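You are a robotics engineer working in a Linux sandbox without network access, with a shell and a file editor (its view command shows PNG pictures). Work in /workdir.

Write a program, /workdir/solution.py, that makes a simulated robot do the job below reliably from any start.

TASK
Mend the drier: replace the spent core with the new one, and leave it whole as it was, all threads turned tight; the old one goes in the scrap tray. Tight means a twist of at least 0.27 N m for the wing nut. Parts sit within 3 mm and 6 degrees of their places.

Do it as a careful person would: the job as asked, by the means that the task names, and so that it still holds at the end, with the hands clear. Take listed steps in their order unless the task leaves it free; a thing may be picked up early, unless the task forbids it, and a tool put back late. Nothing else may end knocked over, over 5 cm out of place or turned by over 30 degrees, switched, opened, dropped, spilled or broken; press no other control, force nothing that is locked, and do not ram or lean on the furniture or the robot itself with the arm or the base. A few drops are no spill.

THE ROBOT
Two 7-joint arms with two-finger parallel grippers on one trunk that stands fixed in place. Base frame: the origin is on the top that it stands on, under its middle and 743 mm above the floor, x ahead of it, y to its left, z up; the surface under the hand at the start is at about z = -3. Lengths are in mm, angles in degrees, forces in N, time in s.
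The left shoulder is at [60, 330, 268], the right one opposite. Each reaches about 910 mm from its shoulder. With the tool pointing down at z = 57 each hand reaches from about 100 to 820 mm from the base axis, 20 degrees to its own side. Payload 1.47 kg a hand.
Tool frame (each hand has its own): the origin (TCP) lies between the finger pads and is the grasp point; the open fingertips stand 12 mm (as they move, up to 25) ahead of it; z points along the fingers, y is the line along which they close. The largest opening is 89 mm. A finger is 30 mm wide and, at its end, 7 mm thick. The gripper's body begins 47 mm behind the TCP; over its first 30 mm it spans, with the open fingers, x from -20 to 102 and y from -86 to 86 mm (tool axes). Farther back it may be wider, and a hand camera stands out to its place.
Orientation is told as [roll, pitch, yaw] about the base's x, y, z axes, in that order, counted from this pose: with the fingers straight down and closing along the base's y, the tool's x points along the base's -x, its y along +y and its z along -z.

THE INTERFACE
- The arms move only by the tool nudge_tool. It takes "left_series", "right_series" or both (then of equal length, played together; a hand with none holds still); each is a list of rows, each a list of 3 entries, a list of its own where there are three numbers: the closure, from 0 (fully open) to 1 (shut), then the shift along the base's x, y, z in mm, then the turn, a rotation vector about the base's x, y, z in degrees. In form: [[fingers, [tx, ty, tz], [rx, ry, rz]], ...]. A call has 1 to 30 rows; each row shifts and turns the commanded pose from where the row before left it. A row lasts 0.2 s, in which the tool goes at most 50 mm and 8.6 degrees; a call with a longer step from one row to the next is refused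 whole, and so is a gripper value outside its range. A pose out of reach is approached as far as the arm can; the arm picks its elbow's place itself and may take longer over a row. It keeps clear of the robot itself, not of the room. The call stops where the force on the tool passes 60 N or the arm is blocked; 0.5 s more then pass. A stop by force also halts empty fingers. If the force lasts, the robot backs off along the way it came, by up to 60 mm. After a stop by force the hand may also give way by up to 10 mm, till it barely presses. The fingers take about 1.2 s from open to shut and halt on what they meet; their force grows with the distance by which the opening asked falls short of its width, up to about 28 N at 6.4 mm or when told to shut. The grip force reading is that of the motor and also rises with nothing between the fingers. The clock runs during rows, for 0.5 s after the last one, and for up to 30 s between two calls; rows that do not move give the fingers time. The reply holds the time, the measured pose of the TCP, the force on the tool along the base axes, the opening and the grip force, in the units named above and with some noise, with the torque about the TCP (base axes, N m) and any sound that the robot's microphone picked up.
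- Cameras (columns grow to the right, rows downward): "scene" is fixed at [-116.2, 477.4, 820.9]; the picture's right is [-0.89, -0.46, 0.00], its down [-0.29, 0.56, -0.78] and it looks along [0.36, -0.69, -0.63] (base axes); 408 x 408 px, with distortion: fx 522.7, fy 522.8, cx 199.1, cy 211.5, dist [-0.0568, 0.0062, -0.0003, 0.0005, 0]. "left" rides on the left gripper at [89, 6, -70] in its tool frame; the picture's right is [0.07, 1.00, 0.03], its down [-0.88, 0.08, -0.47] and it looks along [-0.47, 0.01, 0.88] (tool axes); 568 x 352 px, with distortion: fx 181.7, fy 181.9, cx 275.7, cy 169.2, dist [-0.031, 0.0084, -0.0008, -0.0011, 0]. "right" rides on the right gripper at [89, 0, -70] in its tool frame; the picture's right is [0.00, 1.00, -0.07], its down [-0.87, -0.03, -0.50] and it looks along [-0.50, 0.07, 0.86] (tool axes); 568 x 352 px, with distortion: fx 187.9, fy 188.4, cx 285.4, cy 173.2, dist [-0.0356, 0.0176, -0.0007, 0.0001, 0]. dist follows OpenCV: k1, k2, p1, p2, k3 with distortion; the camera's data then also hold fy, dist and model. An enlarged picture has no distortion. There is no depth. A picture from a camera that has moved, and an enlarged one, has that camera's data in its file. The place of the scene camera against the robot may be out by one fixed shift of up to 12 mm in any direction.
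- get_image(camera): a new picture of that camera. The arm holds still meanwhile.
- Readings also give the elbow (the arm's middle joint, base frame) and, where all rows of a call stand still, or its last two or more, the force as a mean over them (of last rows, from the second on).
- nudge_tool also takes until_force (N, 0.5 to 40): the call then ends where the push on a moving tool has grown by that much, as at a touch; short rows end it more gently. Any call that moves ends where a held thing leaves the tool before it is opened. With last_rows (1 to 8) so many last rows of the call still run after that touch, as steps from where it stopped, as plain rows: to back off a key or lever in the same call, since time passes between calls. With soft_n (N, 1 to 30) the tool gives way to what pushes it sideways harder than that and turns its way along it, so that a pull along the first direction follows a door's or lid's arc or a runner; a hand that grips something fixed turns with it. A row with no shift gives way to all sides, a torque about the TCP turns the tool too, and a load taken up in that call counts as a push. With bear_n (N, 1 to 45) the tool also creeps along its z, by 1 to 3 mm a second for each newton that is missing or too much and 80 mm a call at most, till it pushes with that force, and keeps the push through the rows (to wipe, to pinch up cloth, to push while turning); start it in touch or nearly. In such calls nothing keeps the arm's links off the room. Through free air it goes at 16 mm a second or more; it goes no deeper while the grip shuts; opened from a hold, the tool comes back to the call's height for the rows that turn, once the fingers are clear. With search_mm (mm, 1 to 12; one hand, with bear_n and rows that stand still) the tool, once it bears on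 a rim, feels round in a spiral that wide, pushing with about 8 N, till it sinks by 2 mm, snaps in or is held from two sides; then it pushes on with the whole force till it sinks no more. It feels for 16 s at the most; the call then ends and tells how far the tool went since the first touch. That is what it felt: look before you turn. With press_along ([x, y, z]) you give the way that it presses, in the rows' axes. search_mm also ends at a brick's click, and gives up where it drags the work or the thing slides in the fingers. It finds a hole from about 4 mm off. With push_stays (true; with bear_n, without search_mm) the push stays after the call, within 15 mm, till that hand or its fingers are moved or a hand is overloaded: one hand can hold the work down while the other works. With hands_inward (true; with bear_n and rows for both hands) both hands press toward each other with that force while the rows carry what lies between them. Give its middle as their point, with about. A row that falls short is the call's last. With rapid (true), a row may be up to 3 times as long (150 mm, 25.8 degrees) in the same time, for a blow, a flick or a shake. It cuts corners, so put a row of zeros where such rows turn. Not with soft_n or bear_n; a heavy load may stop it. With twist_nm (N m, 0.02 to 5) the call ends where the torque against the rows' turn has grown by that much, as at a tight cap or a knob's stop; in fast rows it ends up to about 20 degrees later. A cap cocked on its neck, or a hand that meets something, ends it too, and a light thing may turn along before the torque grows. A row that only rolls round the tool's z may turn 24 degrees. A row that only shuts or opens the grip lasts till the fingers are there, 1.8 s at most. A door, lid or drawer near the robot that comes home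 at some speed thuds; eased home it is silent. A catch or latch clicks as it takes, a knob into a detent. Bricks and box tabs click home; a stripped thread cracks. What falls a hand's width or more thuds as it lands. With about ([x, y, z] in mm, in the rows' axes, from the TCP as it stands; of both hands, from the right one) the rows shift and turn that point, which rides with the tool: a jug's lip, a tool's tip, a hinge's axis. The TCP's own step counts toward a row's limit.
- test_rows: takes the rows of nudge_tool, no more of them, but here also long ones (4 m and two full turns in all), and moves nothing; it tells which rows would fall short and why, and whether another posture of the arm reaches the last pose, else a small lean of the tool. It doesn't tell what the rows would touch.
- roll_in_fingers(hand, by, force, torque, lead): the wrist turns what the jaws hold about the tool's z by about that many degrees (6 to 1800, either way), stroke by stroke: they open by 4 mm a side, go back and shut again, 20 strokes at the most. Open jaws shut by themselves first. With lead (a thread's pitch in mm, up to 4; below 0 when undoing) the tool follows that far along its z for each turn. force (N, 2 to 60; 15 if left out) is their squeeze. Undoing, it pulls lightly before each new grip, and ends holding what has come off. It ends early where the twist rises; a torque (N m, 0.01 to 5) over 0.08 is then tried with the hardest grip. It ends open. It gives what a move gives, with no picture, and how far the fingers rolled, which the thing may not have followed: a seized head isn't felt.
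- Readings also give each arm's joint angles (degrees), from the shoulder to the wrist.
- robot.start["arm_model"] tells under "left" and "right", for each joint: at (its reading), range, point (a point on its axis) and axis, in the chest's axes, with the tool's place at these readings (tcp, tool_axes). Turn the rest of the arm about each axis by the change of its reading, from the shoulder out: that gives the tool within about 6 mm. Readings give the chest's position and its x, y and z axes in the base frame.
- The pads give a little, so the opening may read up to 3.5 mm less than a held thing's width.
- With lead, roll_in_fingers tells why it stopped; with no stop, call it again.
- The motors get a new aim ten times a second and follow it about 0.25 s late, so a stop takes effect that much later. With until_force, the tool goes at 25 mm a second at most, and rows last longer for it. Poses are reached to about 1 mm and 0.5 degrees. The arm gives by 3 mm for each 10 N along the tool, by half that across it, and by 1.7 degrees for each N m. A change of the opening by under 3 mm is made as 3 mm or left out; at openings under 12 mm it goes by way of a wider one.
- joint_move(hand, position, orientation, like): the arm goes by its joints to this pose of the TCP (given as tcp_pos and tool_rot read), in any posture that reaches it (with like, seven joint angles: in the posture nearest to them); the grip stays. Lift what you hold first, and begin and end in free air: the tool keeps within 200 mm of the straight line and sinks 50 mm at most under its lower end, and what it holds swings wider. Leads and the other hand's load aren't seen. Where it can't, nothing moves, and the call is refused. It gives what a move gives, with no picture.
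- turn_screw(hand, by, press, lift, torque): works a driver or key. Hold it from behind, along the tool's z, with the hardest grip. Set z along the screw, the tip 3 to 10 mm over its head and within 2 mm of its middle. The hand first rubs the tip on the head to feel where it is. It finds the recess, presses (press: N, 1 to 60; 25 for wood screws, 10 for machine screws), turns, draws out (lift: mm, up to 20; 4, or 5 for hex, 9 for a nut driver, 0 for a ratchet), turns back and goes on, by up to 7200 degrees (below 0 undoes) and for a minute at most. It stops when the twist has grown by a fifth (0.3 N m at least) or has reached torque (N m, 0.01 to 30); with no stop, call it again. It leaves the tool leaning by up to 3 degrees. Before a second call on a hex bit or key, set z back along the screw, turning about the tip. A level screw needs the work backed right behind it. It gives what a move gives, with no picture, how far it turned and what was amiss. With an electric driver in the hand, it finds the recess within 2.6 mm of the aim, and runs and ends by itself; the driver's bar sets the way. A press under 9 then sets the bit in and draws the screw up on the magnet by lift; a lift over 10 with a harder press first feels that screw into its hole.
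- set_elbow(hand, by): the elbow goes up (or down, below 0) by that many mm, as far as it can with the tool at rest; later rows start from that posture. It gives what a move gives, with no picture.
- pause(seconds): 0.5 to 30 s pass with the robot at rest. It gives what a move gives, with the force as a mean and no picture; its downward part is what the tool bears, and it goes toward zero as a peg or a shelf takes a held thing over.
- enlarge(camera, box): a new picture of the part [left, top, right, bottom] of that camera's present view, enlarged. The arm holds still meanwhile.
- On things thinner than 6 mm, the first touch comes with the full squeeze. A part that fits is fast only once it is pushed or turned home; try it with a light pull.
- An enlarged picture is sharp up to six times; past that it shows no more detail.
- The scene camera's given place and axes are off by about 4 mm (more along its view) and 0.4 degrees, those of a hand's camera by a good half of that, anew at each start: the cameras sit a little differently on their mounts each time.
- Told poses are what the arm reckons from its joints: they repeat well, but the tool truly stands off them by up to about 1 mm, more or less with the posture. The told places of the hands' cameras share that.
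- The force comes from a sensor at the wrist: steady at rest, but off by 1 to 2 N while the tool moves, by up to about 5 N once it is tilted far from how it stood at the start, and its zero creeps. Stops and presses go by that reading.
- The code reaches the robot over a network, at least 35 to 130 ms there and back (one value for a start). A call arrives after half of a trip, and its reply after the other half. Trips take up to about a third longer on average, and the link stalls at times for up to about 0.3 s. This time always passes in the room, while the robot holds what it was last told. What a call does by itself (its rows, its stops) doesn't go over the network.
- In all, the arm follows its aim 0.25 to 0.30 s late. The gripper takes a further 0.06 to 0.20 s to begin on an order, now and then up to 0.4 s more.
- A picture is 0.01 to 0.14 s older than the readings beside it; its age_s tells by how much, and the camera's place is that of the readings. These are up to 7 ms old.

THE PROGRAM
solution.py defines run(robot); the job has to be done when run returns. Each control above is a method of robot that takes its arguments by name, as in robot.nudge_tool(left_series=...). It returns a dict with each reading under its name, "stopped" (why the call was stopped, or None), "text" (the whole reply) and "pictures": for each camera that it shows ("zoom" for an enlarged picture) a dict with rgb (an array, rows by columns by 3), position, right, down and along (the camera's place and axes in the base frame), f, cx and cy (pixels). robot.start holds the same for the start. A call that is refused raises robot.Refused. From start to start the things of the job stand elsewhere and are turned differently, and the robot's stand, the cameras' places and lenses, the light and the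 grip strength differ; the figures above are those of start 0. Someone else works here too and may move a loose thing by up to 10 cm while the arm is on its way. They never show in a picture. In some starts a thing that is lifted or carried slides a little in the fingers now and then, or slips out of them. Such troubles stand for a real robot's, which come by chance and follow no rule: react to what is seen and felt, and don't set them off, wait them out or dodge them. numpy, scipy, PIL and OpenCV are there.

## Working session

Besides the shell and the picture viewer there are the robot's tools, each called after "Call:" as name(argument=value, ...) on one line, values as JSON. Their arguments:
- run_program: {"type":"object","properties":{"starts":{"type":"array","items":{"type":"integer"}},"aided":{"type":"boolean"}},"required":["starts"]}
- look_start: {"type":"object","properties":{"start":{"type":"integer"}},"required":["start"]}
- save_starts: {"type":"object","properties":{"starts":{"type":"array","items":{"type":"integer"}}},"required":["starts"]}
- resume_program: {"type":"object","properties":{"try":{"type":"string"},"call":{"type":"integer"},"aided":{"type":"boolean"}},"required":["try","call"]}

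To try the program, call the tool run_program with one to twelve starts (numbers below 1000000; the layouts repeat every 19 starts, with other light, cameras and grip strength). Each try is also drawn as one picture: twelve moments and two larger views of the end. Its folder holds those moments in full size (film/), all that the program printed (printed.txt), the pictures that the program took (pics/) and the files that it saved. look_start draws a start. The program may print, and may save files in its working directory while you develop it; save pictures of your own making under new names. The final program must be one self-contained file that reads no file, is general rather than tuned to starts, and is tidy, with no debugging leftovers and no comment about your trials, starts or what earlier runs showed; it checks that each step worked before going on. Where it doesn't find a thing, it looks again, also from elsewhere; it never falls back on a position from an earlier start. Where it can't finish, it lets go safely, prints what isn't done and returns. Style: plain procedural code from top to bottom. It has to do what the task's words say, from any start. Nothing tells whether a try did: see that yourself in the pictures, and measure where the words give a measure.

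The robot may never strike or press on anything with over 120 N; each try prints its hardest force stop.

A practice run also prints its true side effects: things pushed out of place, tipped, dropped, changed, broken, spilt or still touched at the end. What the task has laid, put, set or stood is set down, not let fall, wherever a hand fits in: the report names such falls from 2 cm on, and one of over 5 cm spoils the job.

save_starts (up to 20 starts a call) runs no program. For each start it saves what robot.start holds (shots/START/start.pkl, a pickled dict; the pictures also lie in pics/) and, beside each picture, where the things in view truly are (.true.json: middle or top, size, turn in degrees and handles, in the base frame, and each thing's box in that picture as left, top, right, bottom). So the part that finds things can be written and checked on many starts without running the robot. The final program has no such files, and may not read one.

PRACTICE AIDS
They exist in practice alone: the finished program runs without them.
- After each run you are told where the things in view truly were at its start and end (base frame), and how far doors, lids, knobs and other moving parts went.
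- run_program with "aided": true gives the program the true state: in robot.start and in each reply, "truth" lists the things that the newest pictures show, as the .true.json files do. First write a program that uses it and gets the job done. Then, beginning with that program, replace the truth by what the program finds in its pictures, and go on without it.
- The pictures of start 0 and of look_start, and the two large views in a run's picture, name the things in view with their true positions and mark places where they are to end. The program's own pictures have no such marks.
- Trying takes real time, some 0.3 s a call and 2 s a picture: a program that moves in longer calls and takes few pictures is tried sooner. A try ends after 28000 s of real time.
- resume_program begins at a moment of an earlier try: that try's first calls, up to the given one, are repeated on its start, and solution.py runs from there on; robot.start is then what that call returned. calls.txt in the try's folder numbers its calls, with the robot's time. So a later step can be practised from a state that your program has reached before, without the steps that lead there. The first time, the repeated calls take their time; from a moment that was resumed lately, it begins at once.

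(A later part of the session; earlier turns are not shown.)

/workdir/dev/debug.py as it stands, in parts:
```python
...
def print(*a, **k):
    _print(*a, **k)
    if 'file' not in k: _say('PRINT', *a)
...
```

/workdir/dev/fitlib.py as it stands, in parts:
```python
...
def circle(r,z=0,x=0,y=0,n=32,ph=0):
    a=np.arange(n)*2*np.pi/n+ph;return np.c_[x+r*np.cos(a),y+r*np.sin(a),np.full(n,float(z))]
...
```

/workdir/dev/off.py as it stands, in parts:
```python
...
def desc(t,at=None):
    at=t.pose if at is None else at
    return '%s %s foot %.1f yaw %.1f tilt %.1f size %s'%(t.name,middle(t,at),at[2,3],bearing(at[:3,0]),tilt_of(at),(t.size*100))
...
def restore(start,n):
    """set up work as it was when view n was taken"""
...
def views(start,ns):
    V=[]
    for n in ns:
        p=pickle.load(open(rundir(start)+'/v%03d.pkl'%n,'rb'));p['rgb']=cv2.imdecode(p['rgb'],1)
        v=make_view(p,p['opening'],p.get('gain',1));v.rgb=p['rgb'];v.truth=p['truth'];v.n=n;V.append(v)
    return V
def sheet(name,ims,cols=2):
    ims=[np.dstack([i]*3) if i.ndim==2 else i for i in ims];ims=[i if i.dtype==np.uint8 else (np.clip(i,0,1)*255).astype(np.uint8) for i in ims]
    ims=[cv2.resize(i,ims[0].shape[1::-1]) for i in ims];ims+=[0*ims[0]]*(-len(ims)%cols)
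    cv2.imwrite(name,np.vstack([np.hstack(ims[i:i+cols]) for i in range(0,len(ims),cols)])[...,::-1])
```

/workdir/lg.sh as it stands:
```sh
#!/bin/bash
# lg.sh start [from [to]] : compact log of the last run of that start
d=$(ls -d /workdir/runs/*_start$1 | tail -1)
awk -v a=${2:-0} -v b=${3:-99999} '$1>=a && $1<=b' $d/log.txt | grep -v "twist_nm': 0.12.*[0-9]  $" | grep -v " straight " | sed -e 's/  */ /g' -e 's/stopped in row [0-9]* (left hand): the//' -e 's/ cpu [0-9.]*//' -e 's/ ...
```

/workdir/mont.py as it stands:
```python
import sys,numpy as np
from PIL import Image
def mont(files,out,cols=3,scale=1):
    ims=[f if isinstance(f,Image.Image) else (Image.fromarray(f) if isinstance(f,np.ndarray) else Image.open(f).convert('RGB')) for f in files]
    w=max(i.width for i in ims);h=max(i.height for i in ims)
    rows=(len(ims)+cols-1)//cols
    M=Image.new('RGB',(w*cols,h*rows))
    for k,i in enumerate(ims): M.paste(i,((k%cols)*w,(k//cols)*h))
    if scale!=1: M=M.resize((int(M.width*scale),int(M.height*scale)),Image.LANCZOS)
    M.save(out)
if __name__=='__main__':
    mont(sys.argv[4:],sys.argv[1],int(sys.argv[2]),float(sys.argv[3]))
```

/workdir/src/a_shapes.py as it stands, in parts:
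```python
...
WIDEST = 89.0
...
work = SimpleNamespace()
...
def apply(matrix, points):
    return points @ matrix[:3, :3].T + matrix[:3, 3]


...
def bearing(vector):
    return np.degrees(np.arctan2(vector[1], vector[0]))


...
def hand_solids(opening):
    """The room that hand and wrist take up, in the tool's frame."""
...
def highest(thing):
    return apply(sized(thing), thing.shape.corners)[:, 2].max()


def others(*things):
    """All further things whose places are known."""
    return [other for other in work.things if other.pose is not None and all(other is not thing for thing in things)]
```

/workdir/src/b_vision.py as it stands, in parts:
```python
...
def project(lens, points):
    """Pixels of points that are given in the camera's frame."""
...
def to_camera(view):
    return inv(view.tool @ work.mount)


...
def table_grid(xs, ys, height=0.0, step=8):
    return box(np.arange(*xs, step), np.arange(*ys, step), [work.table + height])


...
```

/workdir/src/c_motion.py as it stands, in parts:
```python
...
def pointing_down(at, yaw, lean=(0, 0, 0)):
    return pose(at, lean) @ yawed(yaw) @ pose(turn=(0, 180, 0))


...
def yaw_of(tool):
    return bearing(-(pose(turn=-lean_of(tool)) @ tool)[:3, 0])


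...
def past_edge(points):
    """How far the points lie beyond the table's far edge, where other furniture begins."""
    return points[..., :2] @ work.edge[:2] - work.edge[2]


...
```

```bash
cd /workdir; grep -n "limit at" runs/037_start1/log.txt | cut -c1-200; W=220 ./lg.sh 1 | awk '/DROP/{n++} n>=2' | grep -v "identify -> 0.[1-9]" | head -50
```

```text
137: 994.0  PRINT Mishap: the hand was stopped in row 11 (left hand): the force on the tool passed its limit at 60 N (the readings are from after the stop); the commanded pose is now the measured one.
144:1042.2  PRINT Mishap: the hand was stopped in row 11 (left hand): the force on the tool passed its limit at 79 N (the readings are from after the stop); the commanded pose is now the measured one.
151:1091.3  PRINT Mishap: the hand was stopped in row 11 (left hand): the force on the tool passed its limit at 60 N (the readings are from after the stop); the commanded pose is now the measured one.
 932.9 DROP ('new core', 1, 'across', 0.2) [89.3 -144.9 132.4]
 941.4 PRINT Mishap: the new core has slipped.
 994.0 . {} [480.9, 272.6, 111.1] 61.0 F [-1.2, 1.7, 1.3] Tz -0.01 w 88.8 the force on the tool passed its limit a 
 994.0 PRINT Mishap: the hand was  force on the tool passed its limit at 60 N (the readings are from after the stop); the commanded pose is now the measured one.
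1042.2 . {} [481.3, 273.0, 111.8] 60.9 F [0.9, 0.2, 0.6] Tz -0.02 w 88.8 the force on the tool passed its limit a 
1042.2 PRINT Mishap: the hand was  force on the tool passed its limit at 79 N (the readings are from after the stop); the commanded pose is now the measured one.
1091.3 . {} [480.4, 266.6, 112.5] 59.6 F [0.8, -0.4, -0.1] Tz -0.02 w 88.8 the force on the tool passed its limit a 
1091.3 PRINT Mishap: the hand was  force on the tool passed its limit at 60 N (the readings are from after the stop); the commanded pose is now the measured one.
1191.0 hunt -> True new core [38.1 -125.2 22.8] foot 22.6 yaw -82.7 tilt 89.7 | true [38, -125, 24] foot -12.0 yaw -83.0 tilt 90 v172-179 c727
1195.8 still_there -> True new core [38. -125.5 22.8] foot 22.6 yaw -82.8 tilt 89.7 | true [38, -125, 24] foot -12.0 yaw -83.0 tilt 90 v180-180 q 0.75 l 0.28 c731
1202.3 pick -> None new core [38. -125.5 22.8] foot 22.6 yaw -82.8 tilt 89.7 | true [38, -125, 24] foot -12.0 yaw -83.0 tilt 90 v180-180 c735
1202.3 tool [33.2 -126.3 30. ] yaw 7 lean [-2.5 19.9] wrist -108 w 52.8
1216.0 identify -> 0.0 shell [355.7 294.8 69.9] foot -3.3 yaw 100.1 tilt 0.2 | true [356, 295, 68] foot -3.0 yaw -80.0 tilt 0 v181-181 q 0.27 l 0.00 c739
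1216.0 look_in_hand -> True new core [490.9 85.5 46.6] foot 46.1 yaw 0.1 tilt 89.4 | true [490, 86, 45] foot 9.0 yaw 1.0 tilt 90 v182-182 grip [-45.6 0. -10.6] [54.2 -0.1] q 0.74 l 0.20 c740
1221.0 . {'until_force': 5} [490.5, 80.8, 30.0] 90.0 F [1.0, -0.1, -2.3] Tz -0.06 w 52.8 the force on the tool changed by as much 
1221.0 lower_onto -> None new core [490. 85. 22.8] foot 22.8 yaw 0.1 tilt 90.0 | true [490, 86, 45] foot 9.0 yaw 1.0 tilt 90 v181-182 c741
1221.0 tool [490.5 80.8 30. ] yaw 90 lean [-20.1 0. ] wrist -102 w 52.8
1239.7 still_there -> True new core [487.8 84.5 24.5] foot 23.9 yaw -0.1 tilt 89.1 | true [488, 85, 24] foot -12.0 yaw 0.0 tilt 90 v186-186 q 0.65 l 0.30 c756
1247.8 pick -> None new core [487.8 84.5 24.5] foot 23.9 yaw -0.1 tilt 89.1 | true [488, 85, 24] foot -12.0 yaw 0.0 tilt 90 v185-186 c762
1247.8 tool [487.6 76.5 32.6] yaw 90 lean [10.2 0.3] wrist -50 w 52.4
1257.2 look_in_hand -> True new core [189.8 189.9 58.3] foot 16.7 yaw 100.1 tilt 0.3 | true [191, 190, 59] foot 17.0 yaw 63.0 tilt 1 v188-188 grip [-48.4 -0. 17.6] [56.3 -0. ] q 0.75 l 0.27 c766
1261.6 . {'until_force': 5} [182.7, 188.5, 48.7] -171.0 F [0.5, 1.3, -2.2] Tz -0.16 w 52.4 the force on the tool changed by as much 
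1261.6 lower_onto -> None new core [190. 190. 38.4] foot -3.2 yaw 100.0 tilt 0.0 | true [191, 190, 59] foot 17.0 yaw 63.0 tilt 1 v187-188 c767
1261.6 tool [182.7 188.5 48.7] yaw -170 lean [13.8 -77.6] wrist 175 w 52.4
1271.3 elbow [277.0, 533.2, 256.0] [128.0, -97.2, -61.5, 155.5, -56.0, 113.9, 79.2]
1290.0 still_there -> True new core [190.2 189.6 38.3] foot -3.3 yaw 100.3 tilt 0.3 | true [191, 190, 39] foot -3.0 yaw 63.0 tilt 0 v192-192 q 0.74 l 0.28 c788
1297.5 pick -> None new core [190.2 189.6 38.3] foot -3.3 yaw 100.3 tilt 0.3 | true [191, 190, 39] foot -3.0 yaw 63.0 tilt 0 v191-192 c794
1297.5 tool [190.1 188.9 74. ] yaw 50 lean [-0.6 -0. ] wrist -62 w 53.2
1303.7 look_in_hand -> True new core [166.8 -73.7 109.6] foot 68.0 yaw 126.2 tilt 0.6 | true [167, -73, 110] foot 68.0 yaw 89.0 tilt 0 v193-193 grip [-1.5 0.4 77. ] [0.7 -0.3] q 0.67 l 0.26 c797
1310.7 . {'until_force': 5} [166.7, -75.8, 115.6] 75.9 F [1.1, 0.5, -2.6] Tz -0.01 w 53.2 the force on the tool changed by as much 
1310.7 lower_onto -> None new core [167. -75. 80.2] foot 38.6 yaw 126.2 tilt 0.0 | true [167, -73, 110] foot 68.0 yaw 89.0 tilt 0 v193-193 c801
1310.7 tool [166.7 -75.8 115.6] yaw 76 lean [-0.9 -0.2] wrist -29 w 53.2
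1330.4 still_there -> True spring plate [235. 287. 11.7] foot -4.2 yaw 21.1 tilt 0.7 | true [235, 287, 14] foot -3.0 yaw 10.0 tilt 0 v198-198 q 0.69 l 0.26 c816
1335.3 pick -> None spring plate [235. 287. 11.7] foot -4.2 yaw 21.1 tilt 0.7 | true [235, 287, 14] foot -3.0 yaw 10.0 tilt 0 v196-198 c820
1335.3 tool [235.3 286.8 35.4] yaw 141 lean [0.7 -0.3] wrist 20 w 26.8
1343.8 look_in_hand -> True spring plate [166.7 -77.2 149.5] foot 133.6 yaw 96.0 tilt 0.1 | true [167, -77, 151] foot 134.0 yaw 85.0 tilt 1 v199-199 grip [-0.5 0.1 39.3] [-0.1 -0.1] q 0.65 l 0.20 c824
1347.3 . {'until_force': 5} [166.8, -76.5, 152.6] -144.0 F [1.6, 1.6, -0.3] Tz 0.0 w 26.8 the force on the tool changed by as much 
1347.3 lower_onto -> None spring plate [166.9 -77.6 129.2] foot 113.3 yaw 96.2 tilt 0.0 | true [167, -77, 151] foot 134.0 yaw 85.0 tilt 1 v199-199 c825
1347.3 tool [166.8 -76.5 152.6] yaw -144 lean [0.1 -0.1] wrist 128 w 26.8
1363.6 still_there -> True shell [355.6 294.6 69.9] foot -3.3 yaw 100.1 tilt 0.2 | true [356, 295, 68] foot -3.0 yaw -80.0 tilt 0 v203-203 q 0.80 l 0.22 c839
1370.8 pick -> None shell [355.6 294.6 69.9] foot -3.3 yaw 100.1 tilt 0.2 | true [356, 295, 68] foot -3.0 yaw -80.0 tilt 0 v202-203 c845
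1370.8 tool [356.3 295.3 139.6] yaw -170 lean [-0.3 -0.2] wrist 35 w 22.8
1376.6 look_in_hand -> True shell [167.1 -75.8 244.5] foot 171.3 yaw 96.2 tilt 0.0 | true [167, -76, 243] foot 171.0 yaw -84.0 tilt 0 v204-204 grip [0. -0.5 142.5] [-0.2 0.2] q 0.79 l 0.21 c848
1382.7 look_in_hand -> True shell [167.2 -74.2 140.9] foot 67.7 yaw 96.2 tilt 0.1 | true [167, -74, 139] foot 68.0 yaw -84.0 tilt 0 v205-205 grip [0.2 -0.5 142.5] [-0.3 0.2] q 0.78 l 0.21 c851
1389.2 . {'until_force': 14} [167.3, -74.6, 181.8] -173.7 F [1.0, 1.2, -8.3] Tz 0.01 w 22.8 the force on the tool changed by as much 
1389.2 lower_onto -> None shell [167. -75. 111.9] foot 38.6 yaw 96.2 tilt 0.0 | true [167, -74, 139] foot 68.0 yaw -84.0 tilt 0 v204-205 c854
1389.2 tool [167.3 -74.6 181.8] yaw -174 lean [0.1 0.2] wrist 80 w 22.8
1407.1 still_there -> True wing nut [475.3 249.9 9.7] foot -3.0 yaw 179.8 tilt 0.1 | true [475, 250, 10] foot -3.0 yaw 0.0 tilt 0 v210-210 q 0.92 l 0.32 c869
1411.6 pick -> None wing nut [475.3 249.9 9.7] foot -3.0 yaw 179.8 tilt 0.1 | true [475, 250, 10] foot -3.0 yaw 0.0 tilt 0 v208-210 c872
1411.6 tool [475.5 248.9 36. ] yaw -0 lean [0.4 0.2] wrist -175 w 5.2
```

```bash
cd /workdir; W=230 ./lg.sh 3 | awk '/DROP/{n++} n>=1' | head -50
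```

```text
 230.3 DROP ('wing nut', 1, 'across', 0.15) [327.6 -136.4 221.3]
 239.1 PRINT Mishap: the wing nut has slipped.
 247.1 identify -> 0.24 shell [347.9 -79.7 113.2] foot 40.8 yaw 96.9 tilt 0.0 | true [347, -80, 110] foot 39.0 yaw -83.0 tilt 0 v24-25 q 0.86 l 0.28 c143
 255.0 identify -> 0.24 scrap tray [431.1 183.7 16.4] foot 0.8 yaw 16.0 tilt 0.0 | true [431, 183, 15] foot -2.0 yaw -74.0 tilt 0 v26-27 q 0.70 l 0.34 c150
 266.6 identify -> 0.26 new core [332.6 -216. 39.2] foot -1.8 yaw -0.8 tilt 0.7 | true [333, -217, 39] foot -2.0 yaw -5.0 tilt 0 v28-29 q 0.74 l 0.34 c158
 274.3 identify -> 0.3 wing nut [340.4 -19.8 168.2] foot 155.7 yaw 114.7 tilt 0.3 | true [340, -21, 167] foot 155.0 yaw -65.0 tilt 0 v30-31 q 0.89 l 0.34 c165
 323.2 identify -> 0.22 wing nut [147.6 -331.4 11. ] foot 10.5 yaw 1.7 tilt 87.4 | true [148, -333, 6] foot -2.0 yaw -177.0 tilt 90 v36-37 q 0.77 l 0.29 c184
 341.0 identify -> 0.12 wing nut [147.7 -330.8 7.2] foot 7.2 yaw 2.8 tilt 90.0 | true [148, -333, 6] foot -2.0 yaw -177.0 tilt 90 v39-40 q 0.53 l 0.22 c196
 341.0 identify -> 0.12 wing nut [147.7 -331. 6. ] foot 6.6 yaw 2.9 tilt 92.8 | true [148, -333, 6] foot -2.0 yaw -177.0 tilt 90 v39-40 q 0.52 l 0.24 c196
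 341.0 hunt -> True wing nut [147.7 -331. 6. ] foot 6.6 yaw 2.9 tilt 92.8 | true [148, -333, 6] foot -2.0 yaw -177.0 tilt 90 v32-40 c196
 341.0 x left hand would fall short: row 3, 4 (row 3: the arm is stretched; short by 27.0 mm and 12.0 degrees; another posture of the arm r
 389.6 identify -> 0.0 new core [332.6 -216. 39.2] foot -1.8 yaw -0.8 tilt 0.7 | true [333, -217, 39] foot -2.0 yaw -5.0 tilt 0 v41-41 q 0.60 l 0.00 c209
 393.6 still_there -> True wing nut [147.9 -332.3 6. ] foot 6.6 yaw 4.7 tilt 92.8 | true [148, -333, 6] foot -2.0 yaw -177.0 tilt 90 v43-43 q 0.53 l 0.16 c213
 396.2 . {} [163.4, -326.1, 58.7] 176.5 F [13.1, 7.3, 5.2] Tz -0.36 w 39.2 
 398.8 elbow [140.0, 87.1, 419.9] [71.3, 49.1, 2.7, 82.6, 42.4, 49.2, 45.0]
 402.4 PRINT Mishap: the fingers have missed the wing nut.
 402.4 x left hand would fall short: row 1, 2, 3, 4, 5, 6 (row 1: the arm would meet the robot's body; short by 11.0 mm and 1.0 degrees; an
 402.4 x left hand would fall short: row 1, 2, 3, 4, 5, 6, 7, 8, 9, 10 (row 1: the arm would meet the robot's body; short by 11.0 mm and 1.
 402.4 x left hand would fall short: row 1, 2, 3, 4, 5, 6, 7, 8, 9 (row 1: the arm would meet the robot's body; short by 11.0 mm and 1.0 de
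 402.4 x left hand would fall short: row 1, 2, 3, 4, 5, 6, 7, 8 (row 1: the arm would meet the robot's body; short by 11.0 mm and 1.0 degre
 402.4 x left hand would fall short: row 1, 2, 3, 4, 5, 6, 7, 8 (row 1: the arm would meet the robot's body; short by 11.0 mm and 1.0 degre
 402.4 x left hand would fall short: row 1, 2, 3, 4, 5, 6, 7, 8 (row 1: the arm would meet the robot's body; short by 11.0 mm and 1.0 degre
 409.9 PRINT Mishap: the hand has fallen short of its target.
 409.9 x left hand would fall short: row 2, 3, 4, 5, 6, 7, 8 (row 2: the arm would meet the robot's body; short by 107.0 mm and 0.0 degrees
 409.9 x left hand would fall short: row 2, 3, 4, 5, 6, 7, 8 (row 2: the arm would meet the robot's body; short by 107.0 mm and 0.0 degrees
 409.9 x left hand would fall short: row 2, 3, 4, 5, 6, 7, 8 (row 2: the arm would meet the robot's body; short by 107.0 mm and 0.0 degrees
 409.9 x left hand would fall short: row 2, 3, 4, 5, 6 (row 2: the arm would meet the robot's body; short by 107.0 mm and 0.0 degrees; anot
 409.9 x left hand would fall short: row 2, 3, 4, 5, 6, 7, 8 (row 2: the arm would meet the robot's body; short by 107.0 mm and 0.0 degrees
 417.8 PRINT Mishap: the hand has fallen short of its target.
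 417.8 x left hand would fall short: row 1, 2, 3, 4, 5 (row 1: the arm would meet the robot's body; short by 108.0 mm and 0.0 degrees; anot
 417.8 x left hand would fall short: row 1, 2, 3, 4, 5, 6, 7, 8, 9 (row 1: the arm would meet the robot's body; short by 108.0 mm and 0.0 d
 417.8 x left hand would fall short: row 1, 2, 3, 4, 5, 6, 7, 8 (row 1: the arm would meet the robot's body; short by 108.0 mm and 0.0 degr
 417.8 x left hand would fall short: row 1, 2, 3, 4, 5, 6 (row 1: the arm would meet the robot's body; short by 108.0 mm and 0.0 degrees; a
 417.8 x left hand would fall short: row 1, 2, 3, 4, 5 (row 1: the arm would meet the robot's body; short by 108.0 mm and 0.0 degrees; anot
 417.8 x left hand would fall short: row 1, 2, 3, 4, 5, 6, 7 (row 1: the arm would meet the robot's body; short by 108.0 mm and 0.0 degrees
 425.7 PRINT Mishap: the hand has fallen short of its target.
 425.7 x left hand would fall short: row 1, 2, 3, 4, 5, 6, 7 (row 1: the arm would meet the robot's body; short by 107.0 mm and 0.0 degrees
 425.7 x left hand would fall short: row 1, 2, 3, 4, 5, 6, 7 (row 1: the arm would meet the robot's body; short by 107.0 mm and 0.0 degrees
 425.7 x left hand would fall short: row 1, 2, 3, 4, 5, 6, 7, 8, 9 (row 1: the arm would meet the robot's body; short by 107.0 mm and 0.0 d
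 425.7 x left hand would fall short: row 1, 2, 3, 4, 5 (row 1: the arm would meet the robot's body; short by 107.0 mm and 0.0 degrees; anot
 425.7 x left hand would fall short: row 1, 2, 3, 4, 5, 6, 7 (row 1: the arm would meet the robot's body; short by 107.0 mm and 0.0 degrees
 433.1 PRINT Mishap: the hand has fallen short of its target.
 433.1 x left hand would fall short: row 1, 2, 3, 4, 5 (row 1: the arm would meet the robot's body; short by 107.0 mm and 0.0 degrees; anot
 433.1 x left hand would fall short: row 1, 2, 3, 4, 5, 6, 7, 8, 9 (row 1: the arm would meet the robot's body; short by 107.0 mm and 0.0 d
 433.1 x left hand would fall short: row 1, 2, 3, 4, 5, 6, 7, 8 (row 1: the arm would meet the robot's body; short by 107.0 mm and 0.0 degr
 433.1 x left hand would fall short: row 1, 2, 3, 4, 5, 6 (row 1: the arm would meet the robot's body; short by 107.0 mm and 0.0 degrees; a
 433.1 x left hand would fall short: row 1, 2, 3, 4, 5 (row 1: the arm would meet the robot's body; short by 107.0 mm and 0.0 degrees; anot
 433.1 x left hand would fall short: row 1, 2, 3, 4, 5, 6, 7 (row 1: the arm would meet the robot's body; short by 107.0 mm and 0.0 degrees
 440.6 PRINT Mishap: the hand has fallen short of its target.
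 440.6 x left hand would fall short: row 1, 2, 3, 4, 5, 6, 7 (row 1: the arm would meet the robot's body; short by 107.0 mm and 0.0 degrees
```

```bash
cd /workdir; awk '$1>=940 && $1<=1150' runs/037_start1/log.txt | sed 's/  */ /g' | cut -c1-200; grep " edge" runs/037_start1/log.txt; grep -n "spent core\|wing nut" runs/037_start1/log.txt | grep "lower_onto" | sed 's/  */ /g' | cut -c1-150; ls runs/037_start1/film
```

```text
 941.4 PRINT Mishap: the new core has slipped.
 952.1 identify -> 0.23 shell [355.9 294.9 69.8] foot -3.5 yaw 100.0 tilt 0.1 | true [356, 295, 68] foot -3.0 yaw -80.0 tilt 0 v120-121 q 0.80 l 0.28 c538 cpu 0.4
 957.0 straight [19.0, -20.4, 24.4, 144.3, 10.2, 54.9, 96.3] [38.3, -18.7, 5.9, 144.5, 2.4, 54.2, 102.7] 
 961.0 identify -> 0.32 scrap tray [312.3 81.9 13.9] foot -2.8 yaw 88.0 tilt 0.0 | true [312, 83, 15] foot -3.0 yaw -92.0 tilt 0 v122-123 q 0.87 l 0.37 c545 cpu 0.5
 967.5 straight [68.2, -16.8, -23.5, 146.7, -8.7, 49.3, -98.9] [50.0, -15.5, -5.4, 146.8, -1.9, 48.9, -104.0] 
 967.5 identify -> 0.29 spent core [313.5 80.4 42.4] foot 0.8 yaw 100.6 tilt 0.4 | true [314, 80, 43] foot 1.0 yaw -80.0 tilt 0 v124-125 q 0.80 l 0.36 c552 cpu 0.1
 986.1 identify -> 0.26 spring plate [235. 287.1 11.9] foot -4.0 yaw 20.4 tilt 1.4 | true [235, 287, 14] foot -3.0 yaw 10.0 tilt 0 v127-129 q 0.71 l 0.36 c566 cpu 0.2
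 994.0 . {} [480.9, 272.6, 111.1] 61.0 F [-1.2, 1.7, 1.3] Tz -0.01 w 88.8 the force on the tool passed its limit a 
 994.0 PRINT Mishap: the hand was stopped in row 11 (left hand): the force on the tool passed its limit at 60 N (the readings are from after the stop); the commanded pose is now the measured one.
1000.2 identify -> 0.27 shell [356. 294.8 70.4] foot -2.9 yaw 100.1 tilt 0.1 | true [356, 295, 68] foot -3.0 yaw -80.0 tilt 0 v132-133 q 0.85 l 0.32 c579 cpu 0.3
1004.9 straight [1.4, -24.5, 40.9, 144.1, 19.1, 56.8, -31.0] [35.1, -18.9, 9.1, 144.8, 3.7, 53.9, -18.4] 
1008.3 identify -> 0.37 scrap tray [312.2 80.7 12.6] foot -4.0 yaw 88.0 tilt 0.0 | true [312, 83, 15] foot -3.0 yaw -92.0 tilt 0 v134-135 q 0.91 l 0.41 c586 cpu 0.5
1013.9 identify -> 0.29 spent core [313.5 80.1 42.4] foot 0.8 yaw 101.0 tilt 0.4 | true [314, 80, 43] foot 1.0 yaw -80.0 tilt 0 v136-137 q 0.79 l 0.37 c592 cpu 0.2
1034.3 identify -> 0.25 spring plate [235.3 286.9 12.2] foot -3.7 yaw 20.0 tilt 1.5 | true [235, 287, 14] foot -3.0 yaw 10.0 tilt 0 v139-141 q 0.68 l 0.37 c606 cpu 0.2
1042.2 . {} [481.3, 273.0, 111.8] 60.9 F [0.9, 0.2, 0.6] Tz -0.02 w 88.8 the force on the tool passed its limit a 
1042.2 PRINT Mishap: the hand was stopped in row 11 (left hand): the force on the tool passed its limit at 79 N (the readings are from after the stop); the commanded pose is now the measured one.
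1048.4 identify -> 0.26 shell [355.8 294.7 69.7] foot -3.5 yaw 100.1 tilt 0.2 | true [356, 295, 68] foot -3.0 yaw -80.0 tilt 0 v144-145 q 0.83 l 0.32 c619 cpu 0.3
1053.2 straight [0.3, -24.8, 42.1, 143.7, 19.5, 57.2, -1.3] [32.7, -18.6, 11.6, 144.1, 4.4, 54.8, 10.9] 
1056.6 identify -> 0.36 scrap tray [312.2 80.6 14. ] foot -2.7 yaw 88.1 tilt 0.0 | true [312, 83, 15] foot -3.0 yaw -92.0 tilt 0 v146-147 q 0.92 l 0.39 c626 cpu 0.5
1062.2 identify -> 0.28 spent core [313.5 80.3 42.3] foot 0.7 yaw 101.1 tilt 0.2 | true [314, 80, 43] foot 1.0 yaw -80.0 tilt 0 v148-149 q 0.81 l 0.35 c632 cpu 0.2
1083.6 identify -> 0.29 spring plate [234.8 286.9 11.9] foot -4.0 yaw 20.4 tilt 0.5 | true [235, 287, 14] foot -3.0 yaw 10.0 tilt 0 v151-153 q 0.77 l 0.38 c646 cpu 0.2
1091.3 . {} [480.4, 266.6, 112.5] 59.6 F [0.8, -0.4, -0.1] Tz -0.02 w 88.8 the force on the tool passed its limit a 
1091.3 PRINT Mishap: the hand was stopped in row 11 (left hand): the force on the tool passed its limit at 60 N (the readings are from after the stop); the commanded pose is now the measured one.
1097.5 identify -> 0.26 shell [355.7 294.8 69.9] foot -3.3 yaw 100.1 tilt 0.2 | true [356, 295, 68] foot -3.0 yaw -80.0 tilt 0 v156-157 q 0.85 l 0.30 c659 cpu 0.4
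1102.5 straight [3.6, -23.6, 39.2, 143.7, 17.6, 56.6, 0.1] [32.8, -18.7, 11.7, 144.2, 4.5, 54.4, 10.9] 
1105.6 identify -> 0.37 scrap tray [312.1 80.7 13.6] foot -3.1 yaw 88.0 tilt 0.0 | true [312, 83, 15] foot -3.0 yaw -92.0 tilt 0 v158-159 q 0.94 l 0.39 c666 cpu 0.5
1111.3 identify -> 0.29 spent core [313.5 80.2 42.2] foot 0.6 yaw 101.1 tilt 0.5 | true [314, 80, 43] foot 1.0 yaw -80.0 tilt 0 v160-161 q 0.80 l 0.37 c672 cpu 0.1
1132.2 identify -> 0.26 spring plate [235. 286.9 11.7] foot -4.2 yaw 20.8 tilt 0.7 | true [235, 287, 14] foot -3.0 yaw 10.0 tilt 0 v163-165 q 0.68 l 0.38 c686 cpu 0.1
1140.4 identify -> 0.26 wing nut [475.1 249.7 9.7] foot -3.0 yaw 179.9 tilt 0.1 | true [475, 250, 10] foot -3.0 yaw 0.0 tilt 0 v167-168 q 0.86 l 0.31 c694 cpu 0.3
1147.3 straight [46.6, -40.4, 21.5, 169.7, 17.5, 51.0, -128.1] [56.0, -38.9, 10.4, 170.2, 8.4, 49.4, -121.2] 
  32.3    edge 7.0 605.0 gain [92.5 90.1 96.9] grey [127.5 127.3 130.8]
23: 238.9 lower_onto -> None wing nut [295. -50. 9.7] foot -3.0 yaw 100.0 tilt 0.0 | true [294, -49, 31] foot 19.0 yaw -80.0 tilt 0 v24-25 c135 cpu 2.
32: 382.1 lower_onto -> None wing nut [160. 115. 9.7] foot -3.0 yaw 60.0 tilt 0.0 | true [161, 116, 32] foot 19.0 yaw -120.0 tilt 0 v28-29 c211 cpu 3.
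80: 697.3 lower_onto -> None wing nut [475. 10. 5.8] foot 5.8 yaw 161.6 tilt 90.0 | true [475, 10, 27] foot 19.0 yaw -19.0 tilt 90 v82-83 c389 cpu 3.5
89: 737.5 lower_onto -> None wing nut [475. 250. 11.3] foot -1.1 yaw 180.0 tilt 12.0 | true [475, 251, 34] foot 20.0 yaw 0.0 tilt 11 v90-91 c414 cpu 3
121: 907.5 lower_onto -> None spent core [313. 81. 42.6] foot 1.0 yaw 100.0 tilt 0.0 | true [313, 81, 89] foot 47.0 yaw -80.0 tilt 0 v113-114 c503 cpu
217:1423.9 lower_onto -> None wing nut [ 173.5 -134.9 175.6] foot 162.9 yaw 96.2 tilt 0.0 | true [174, -135, 188] foot 176.0 yaw -84.0 tilt 0 v211-211
236:1624.8 lower_onto -> None wing nut [160.4 -15.1 175.6] foot 162.9 yaw 116.2 tilt 0.0 | true [160, -15, 188] foot 175.0 yaw -64.0 tilt 1 v219-219 c
00_0s.png
01_83s.png
02_124s.png
03_194s.png
04_303s.png
05_418s.png
06_677s.png
07_883s.png
08_1091s.png
09_1348s.png
10_1577s.png
11_1909s.png
```

View /workdir/runs/037_start1/film.png

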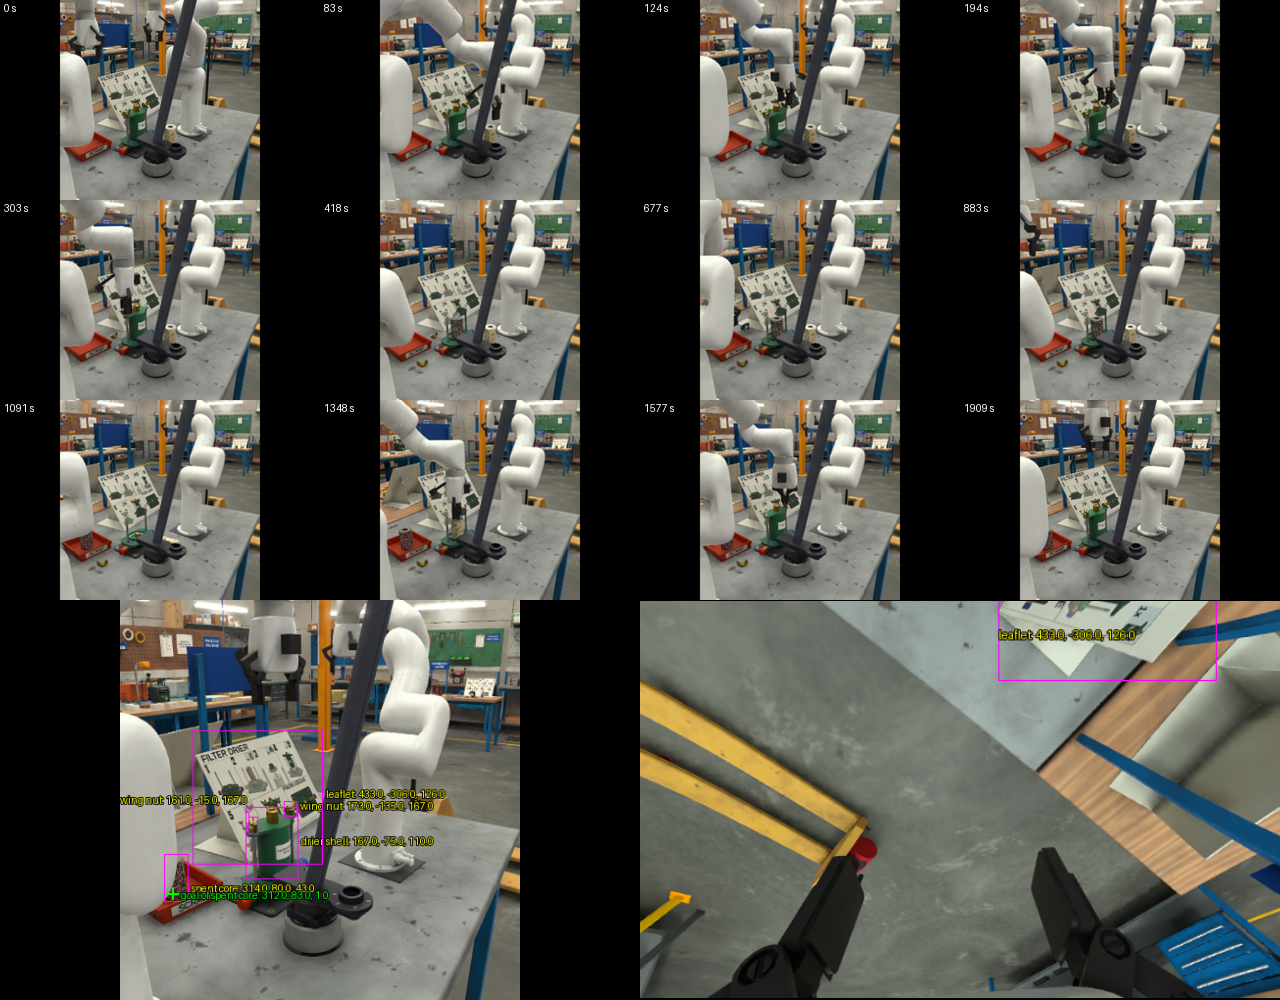

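```bash
cd /workdir; cat > /tmp/a.py <<'E'
exec(open('dev/off.py').read())
ims=[]
for n in 130,131,166,167,168,0,1,2,3:
    p=restore('037_start1',n);v=views('037_start1',[n])[0]
    print(n,p['clock'],v.tool[:3,3],'yaw %.0f'%yaw_of(v.tool),'wrist',work.wrist)
    restore('037_start1',131)
    im=v.rgb.copy();e=work.edge
    P=np.array([np.r_[e[:2]*e[2]+t*np.array([-e[1],e[0]]),work.table] for t in range(-600,600,10)])
    Q=apply(to_camera(v),P)
    for u in project(v.lens,Q[Q[:,2]>20]): cv2.circle(im,tuple(map(int,u)),1,(255,0,255),-1)
    if n not in(131,167,168): ims.append(im)
sheet('/tmp/a.png',ims,2)
restore('037_start1',131)
for t in others(): print(desc(t),highest(t))
E
python3 /tmp/a.py; sed -n 566,576p runs/037_start1/calls.txt
```

```text
130 989.2 [475.3 250.2 186.3] yaw 120 wrist -49.1
131 991.2 [475.2 249.6 111.4] yaw 120 wrist -49.6
166 1135.2 [476.2 249.7 186.5] yaw 120 wrist -48.7
167 1137.2 [475.4 249.6 112.1] yaw 120 wrist -48.9
168 1140.4 [475.8 249.  112.5] yaw 30 wrist -139.6
0 12.8 [281.2 -40.  400. ] yaw -14 wrist -136.1
1 15.1 [279.6 -40.  400. ] yaw 76 wrist -46.6
2 16.5 [279.4 -40.3 400.2] yaw 166 wrist 42.9
3 18.0 [280.2 -40.  399.8] yaw -104 wrist 132.1
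drier's base [167.  -75.   80.7] foot 38.6 yaw 96.2 tilt 0.0 size [96.7 96.7 96.7] 164.38382040034327
scrap tray [312.3  81.9  13.9] foot -2.8 yaw 88.0 tilt 0.0 size [ 98.4 101.   95.8] 30.71132175551453
leaflet [ 434.2 -306.6  127.3] foot -1.8 yaw -79.7 tilt 0.0 size [97.8 97.8 97.8] 256.4189536105128
shell [355.9 294.9  69.8] foot -3.5 yaw 100.0 tilt 0.1 size [96.7 96.7 96.7] 143.0909352788808
spring plate [235.  287.1  11.9] foot -4.0 yaw 20.4 tilt 1.4 size [96.7 96.7 96.7] 27.257939559834256
spent core [313.5  80.4  42.4] foot 0.8 yaw 100.6 tilt 0.4 size [96.7 96.7 96.7] 83.93438924167029
wing nut [475.5 249.5   9.7] foot -2.9 yaw 179.9 tilt 0.2 size [96.7 96.7 96.7] 22.43782808641096
wing nut [160.6 115.3   9.7] foot -3.0 yaw 60.4 tilt 0.5 size [96.7 96.7 96.7] 22.49936073025013
robot [  8.   0. 158.] foot 0.0 yaw 0.0 tilt 0.0 size [100. 100. 100.] 330.0
566 986.1 s nudge_tool
567 986.9 s test_rows
568 989.2 s nudge_tool
569 989.2 s get_image
570 991.2 s nudge_tool
571 991.2 s enlarge
572 991.3 s test_rows
573 994.0 s nudge_tool
574 994.6 s test_rows
575 996.8 s nudge_tool
576 996.9 s enlarge
```

View /tmp/a.png

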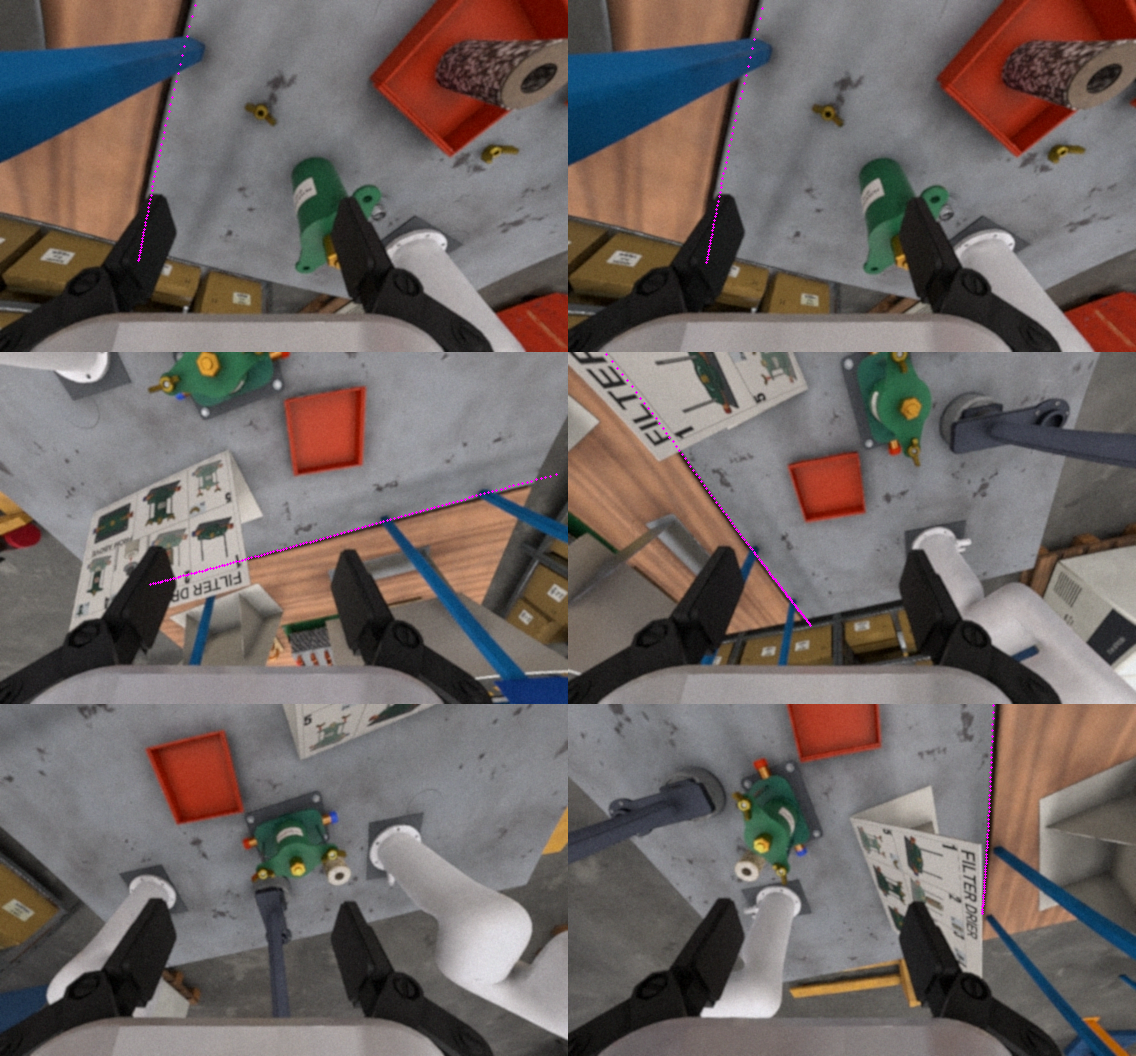

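```bash
cd /workdir; cat > /tmp/a.py <<'E'
exec(open('dev/off.py').read())
restore('037_start1',131);v=views('037_start1',[130])[0]
G=table_grid((480,640),(100,320),step=1);U=project(v.lens,apply(to_camera(v),G))
for p in (204,48),(200,38),(200,60),(185,37),(165,110),(157,160):
    g=G[norm(U-p,axis=1).argmin()];print(p,g,past_edge(g),'from hand %.0f at %.0f'%(norm(g[:2]-[475.2,249.6]),bearing(g[:2]-[475.2,249.6])))
H=np.vstack(hand_solids(WIDEST))
print([round(past_edge(apply(pointing_down((475.2,249.6,111.4),y),H)).max()) for y in range(120,29,-15)])
# all layouts: edge line in the survey's views
ims=[];seen=set()
for d in sorted(glob.glob('runs/03[57]_*')+glob.glob('runs/02[45]*'))[::-1]:
    run=d.split('/')[1];s=int(run.split('start')[1])%19
    if s in seen: continue
    seen.add(s);restore(run,20);v=views(run,[0])[0];V=views(run,range(4));v=min(V,key=lambda v:abs(yaw_of(v.tool)))
    e=work.edge;t=np.array([-e[1],e[0]])
    A,B=np.meshgrid(np.arange(560,-560,-1.6),np.arange(110,-70,-1.6))
    P=np.dstack([(e[2]+B)*e[0]+A*t[0],(e[2]+B)*e[1]+A*t[1],0*A+work.table])
    im=cv2.remap(v.rgb,np.float32(project(v.lens,apply(to_camera(v),P))),None,cv2.INTER_LINEAR)
    im[69,::4]=(255,0,255);im[88,::8]=(0,255,0);cv2.putText(im,'%d: %d'%(s,e[2]),(3,108),0,.45,(255,255,0));ims.append((s,im))
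sheet('/tmp/a.png',[i for s,i in sorted(ims,key=lambda x:x[0])],2)
E
python3 /tmp/a.py
```

```text
(204, 48) [563. 223.  -3.] -19.01965304658779 from hand 92 at -17
(200, 38) [570. 217.  -3.] -12.803046045529527 from hand 100 at -19
(200, 60) [562. 237.  -3.] -18.306028390557117 from hand 88 at -8
(185, 37) [584. 224.  -3.] 1.945685481285068 from hand 112 at -13
(165, 110) [576. 312.  -3.] 4.729818487807506 from hand 119 at 32
(157, 160) [558. 319.  -3.] -12.282926837900277 from hand 108 at 40
[-18, -15, -15, -18, -27, -41, -42]
```

View /tmp/a.png

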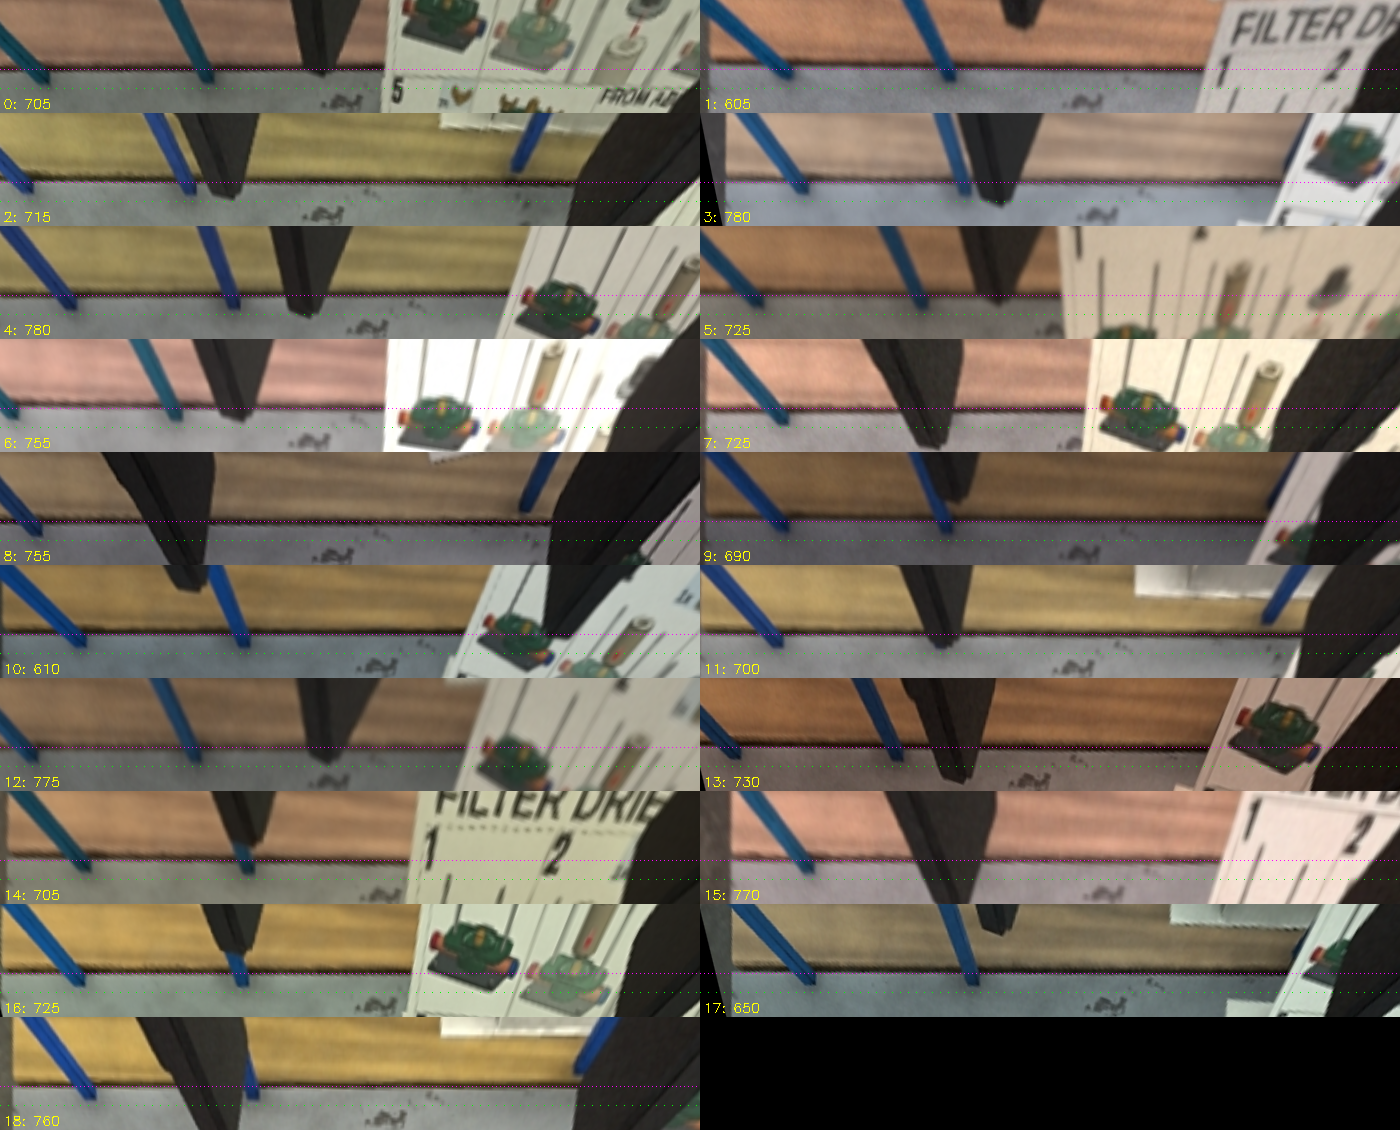

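```bash
cd /workdir; sed -n 209,224p runs/037_start3/calls.txt; grep -m3 "402.4" runs/037_start3/log.txt; cat > solution.py <<'E'
import numpy as np
def run(robot):
    s=robot.start
    print(s['left_tcp_pos'],s['left_tool_rot'],s['left_joint angles'],s['left_elbow'])
    for d in [(0,0,20),(0,0,60),(0,0,150),(30,0,20),(60,0,40),(0,30,20),(0,60,40),(0,-30,20),(40,40,40),(100,100,100),(100,0,200)]:
        t=robot.test_rows(left_series=[[0.6,list(map(float,d)),[0,0,0]]])['text'];print(d,t[:230])
    robot.get_image(camera='scene');robot.get_image(camera='left')
E
```

```text
209 389.6 s get_image
210 391.9 s nudge_tool
211 392.0 s get_image
212 393.6 s nudge_tool
213 393.6 s enlarge
214 394.7 s nudge_tool
215 395.4 s nudge_tool
216 396.2 s nudge_tool
217 398.1 s nudge_tool
218 398.8 s nudge_tool
219 400.6 s nudge_tool
220 402.4 s nudge_tool
221 402.6 s test_rows
222 402.7 s test_rows
223 402.8 s test_rows
224 402.9 s test_rows
 402.4  PRINT Mishap: the fingers have missed the wing nut.
 402.4  x left hand would fall short: row 1, 2, 3, 4, 5, 6 (row 1: the arm would meet the robot's body; short by 11.0 mm and 1.0 degrees; an
 402.4  x left hand would fall short: row 1, 2, 3, 4, 5, 6, 7, 8, 9, 10 (row 1: the arm would meet the robot's body; short by 11.0 mm and 1.
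```

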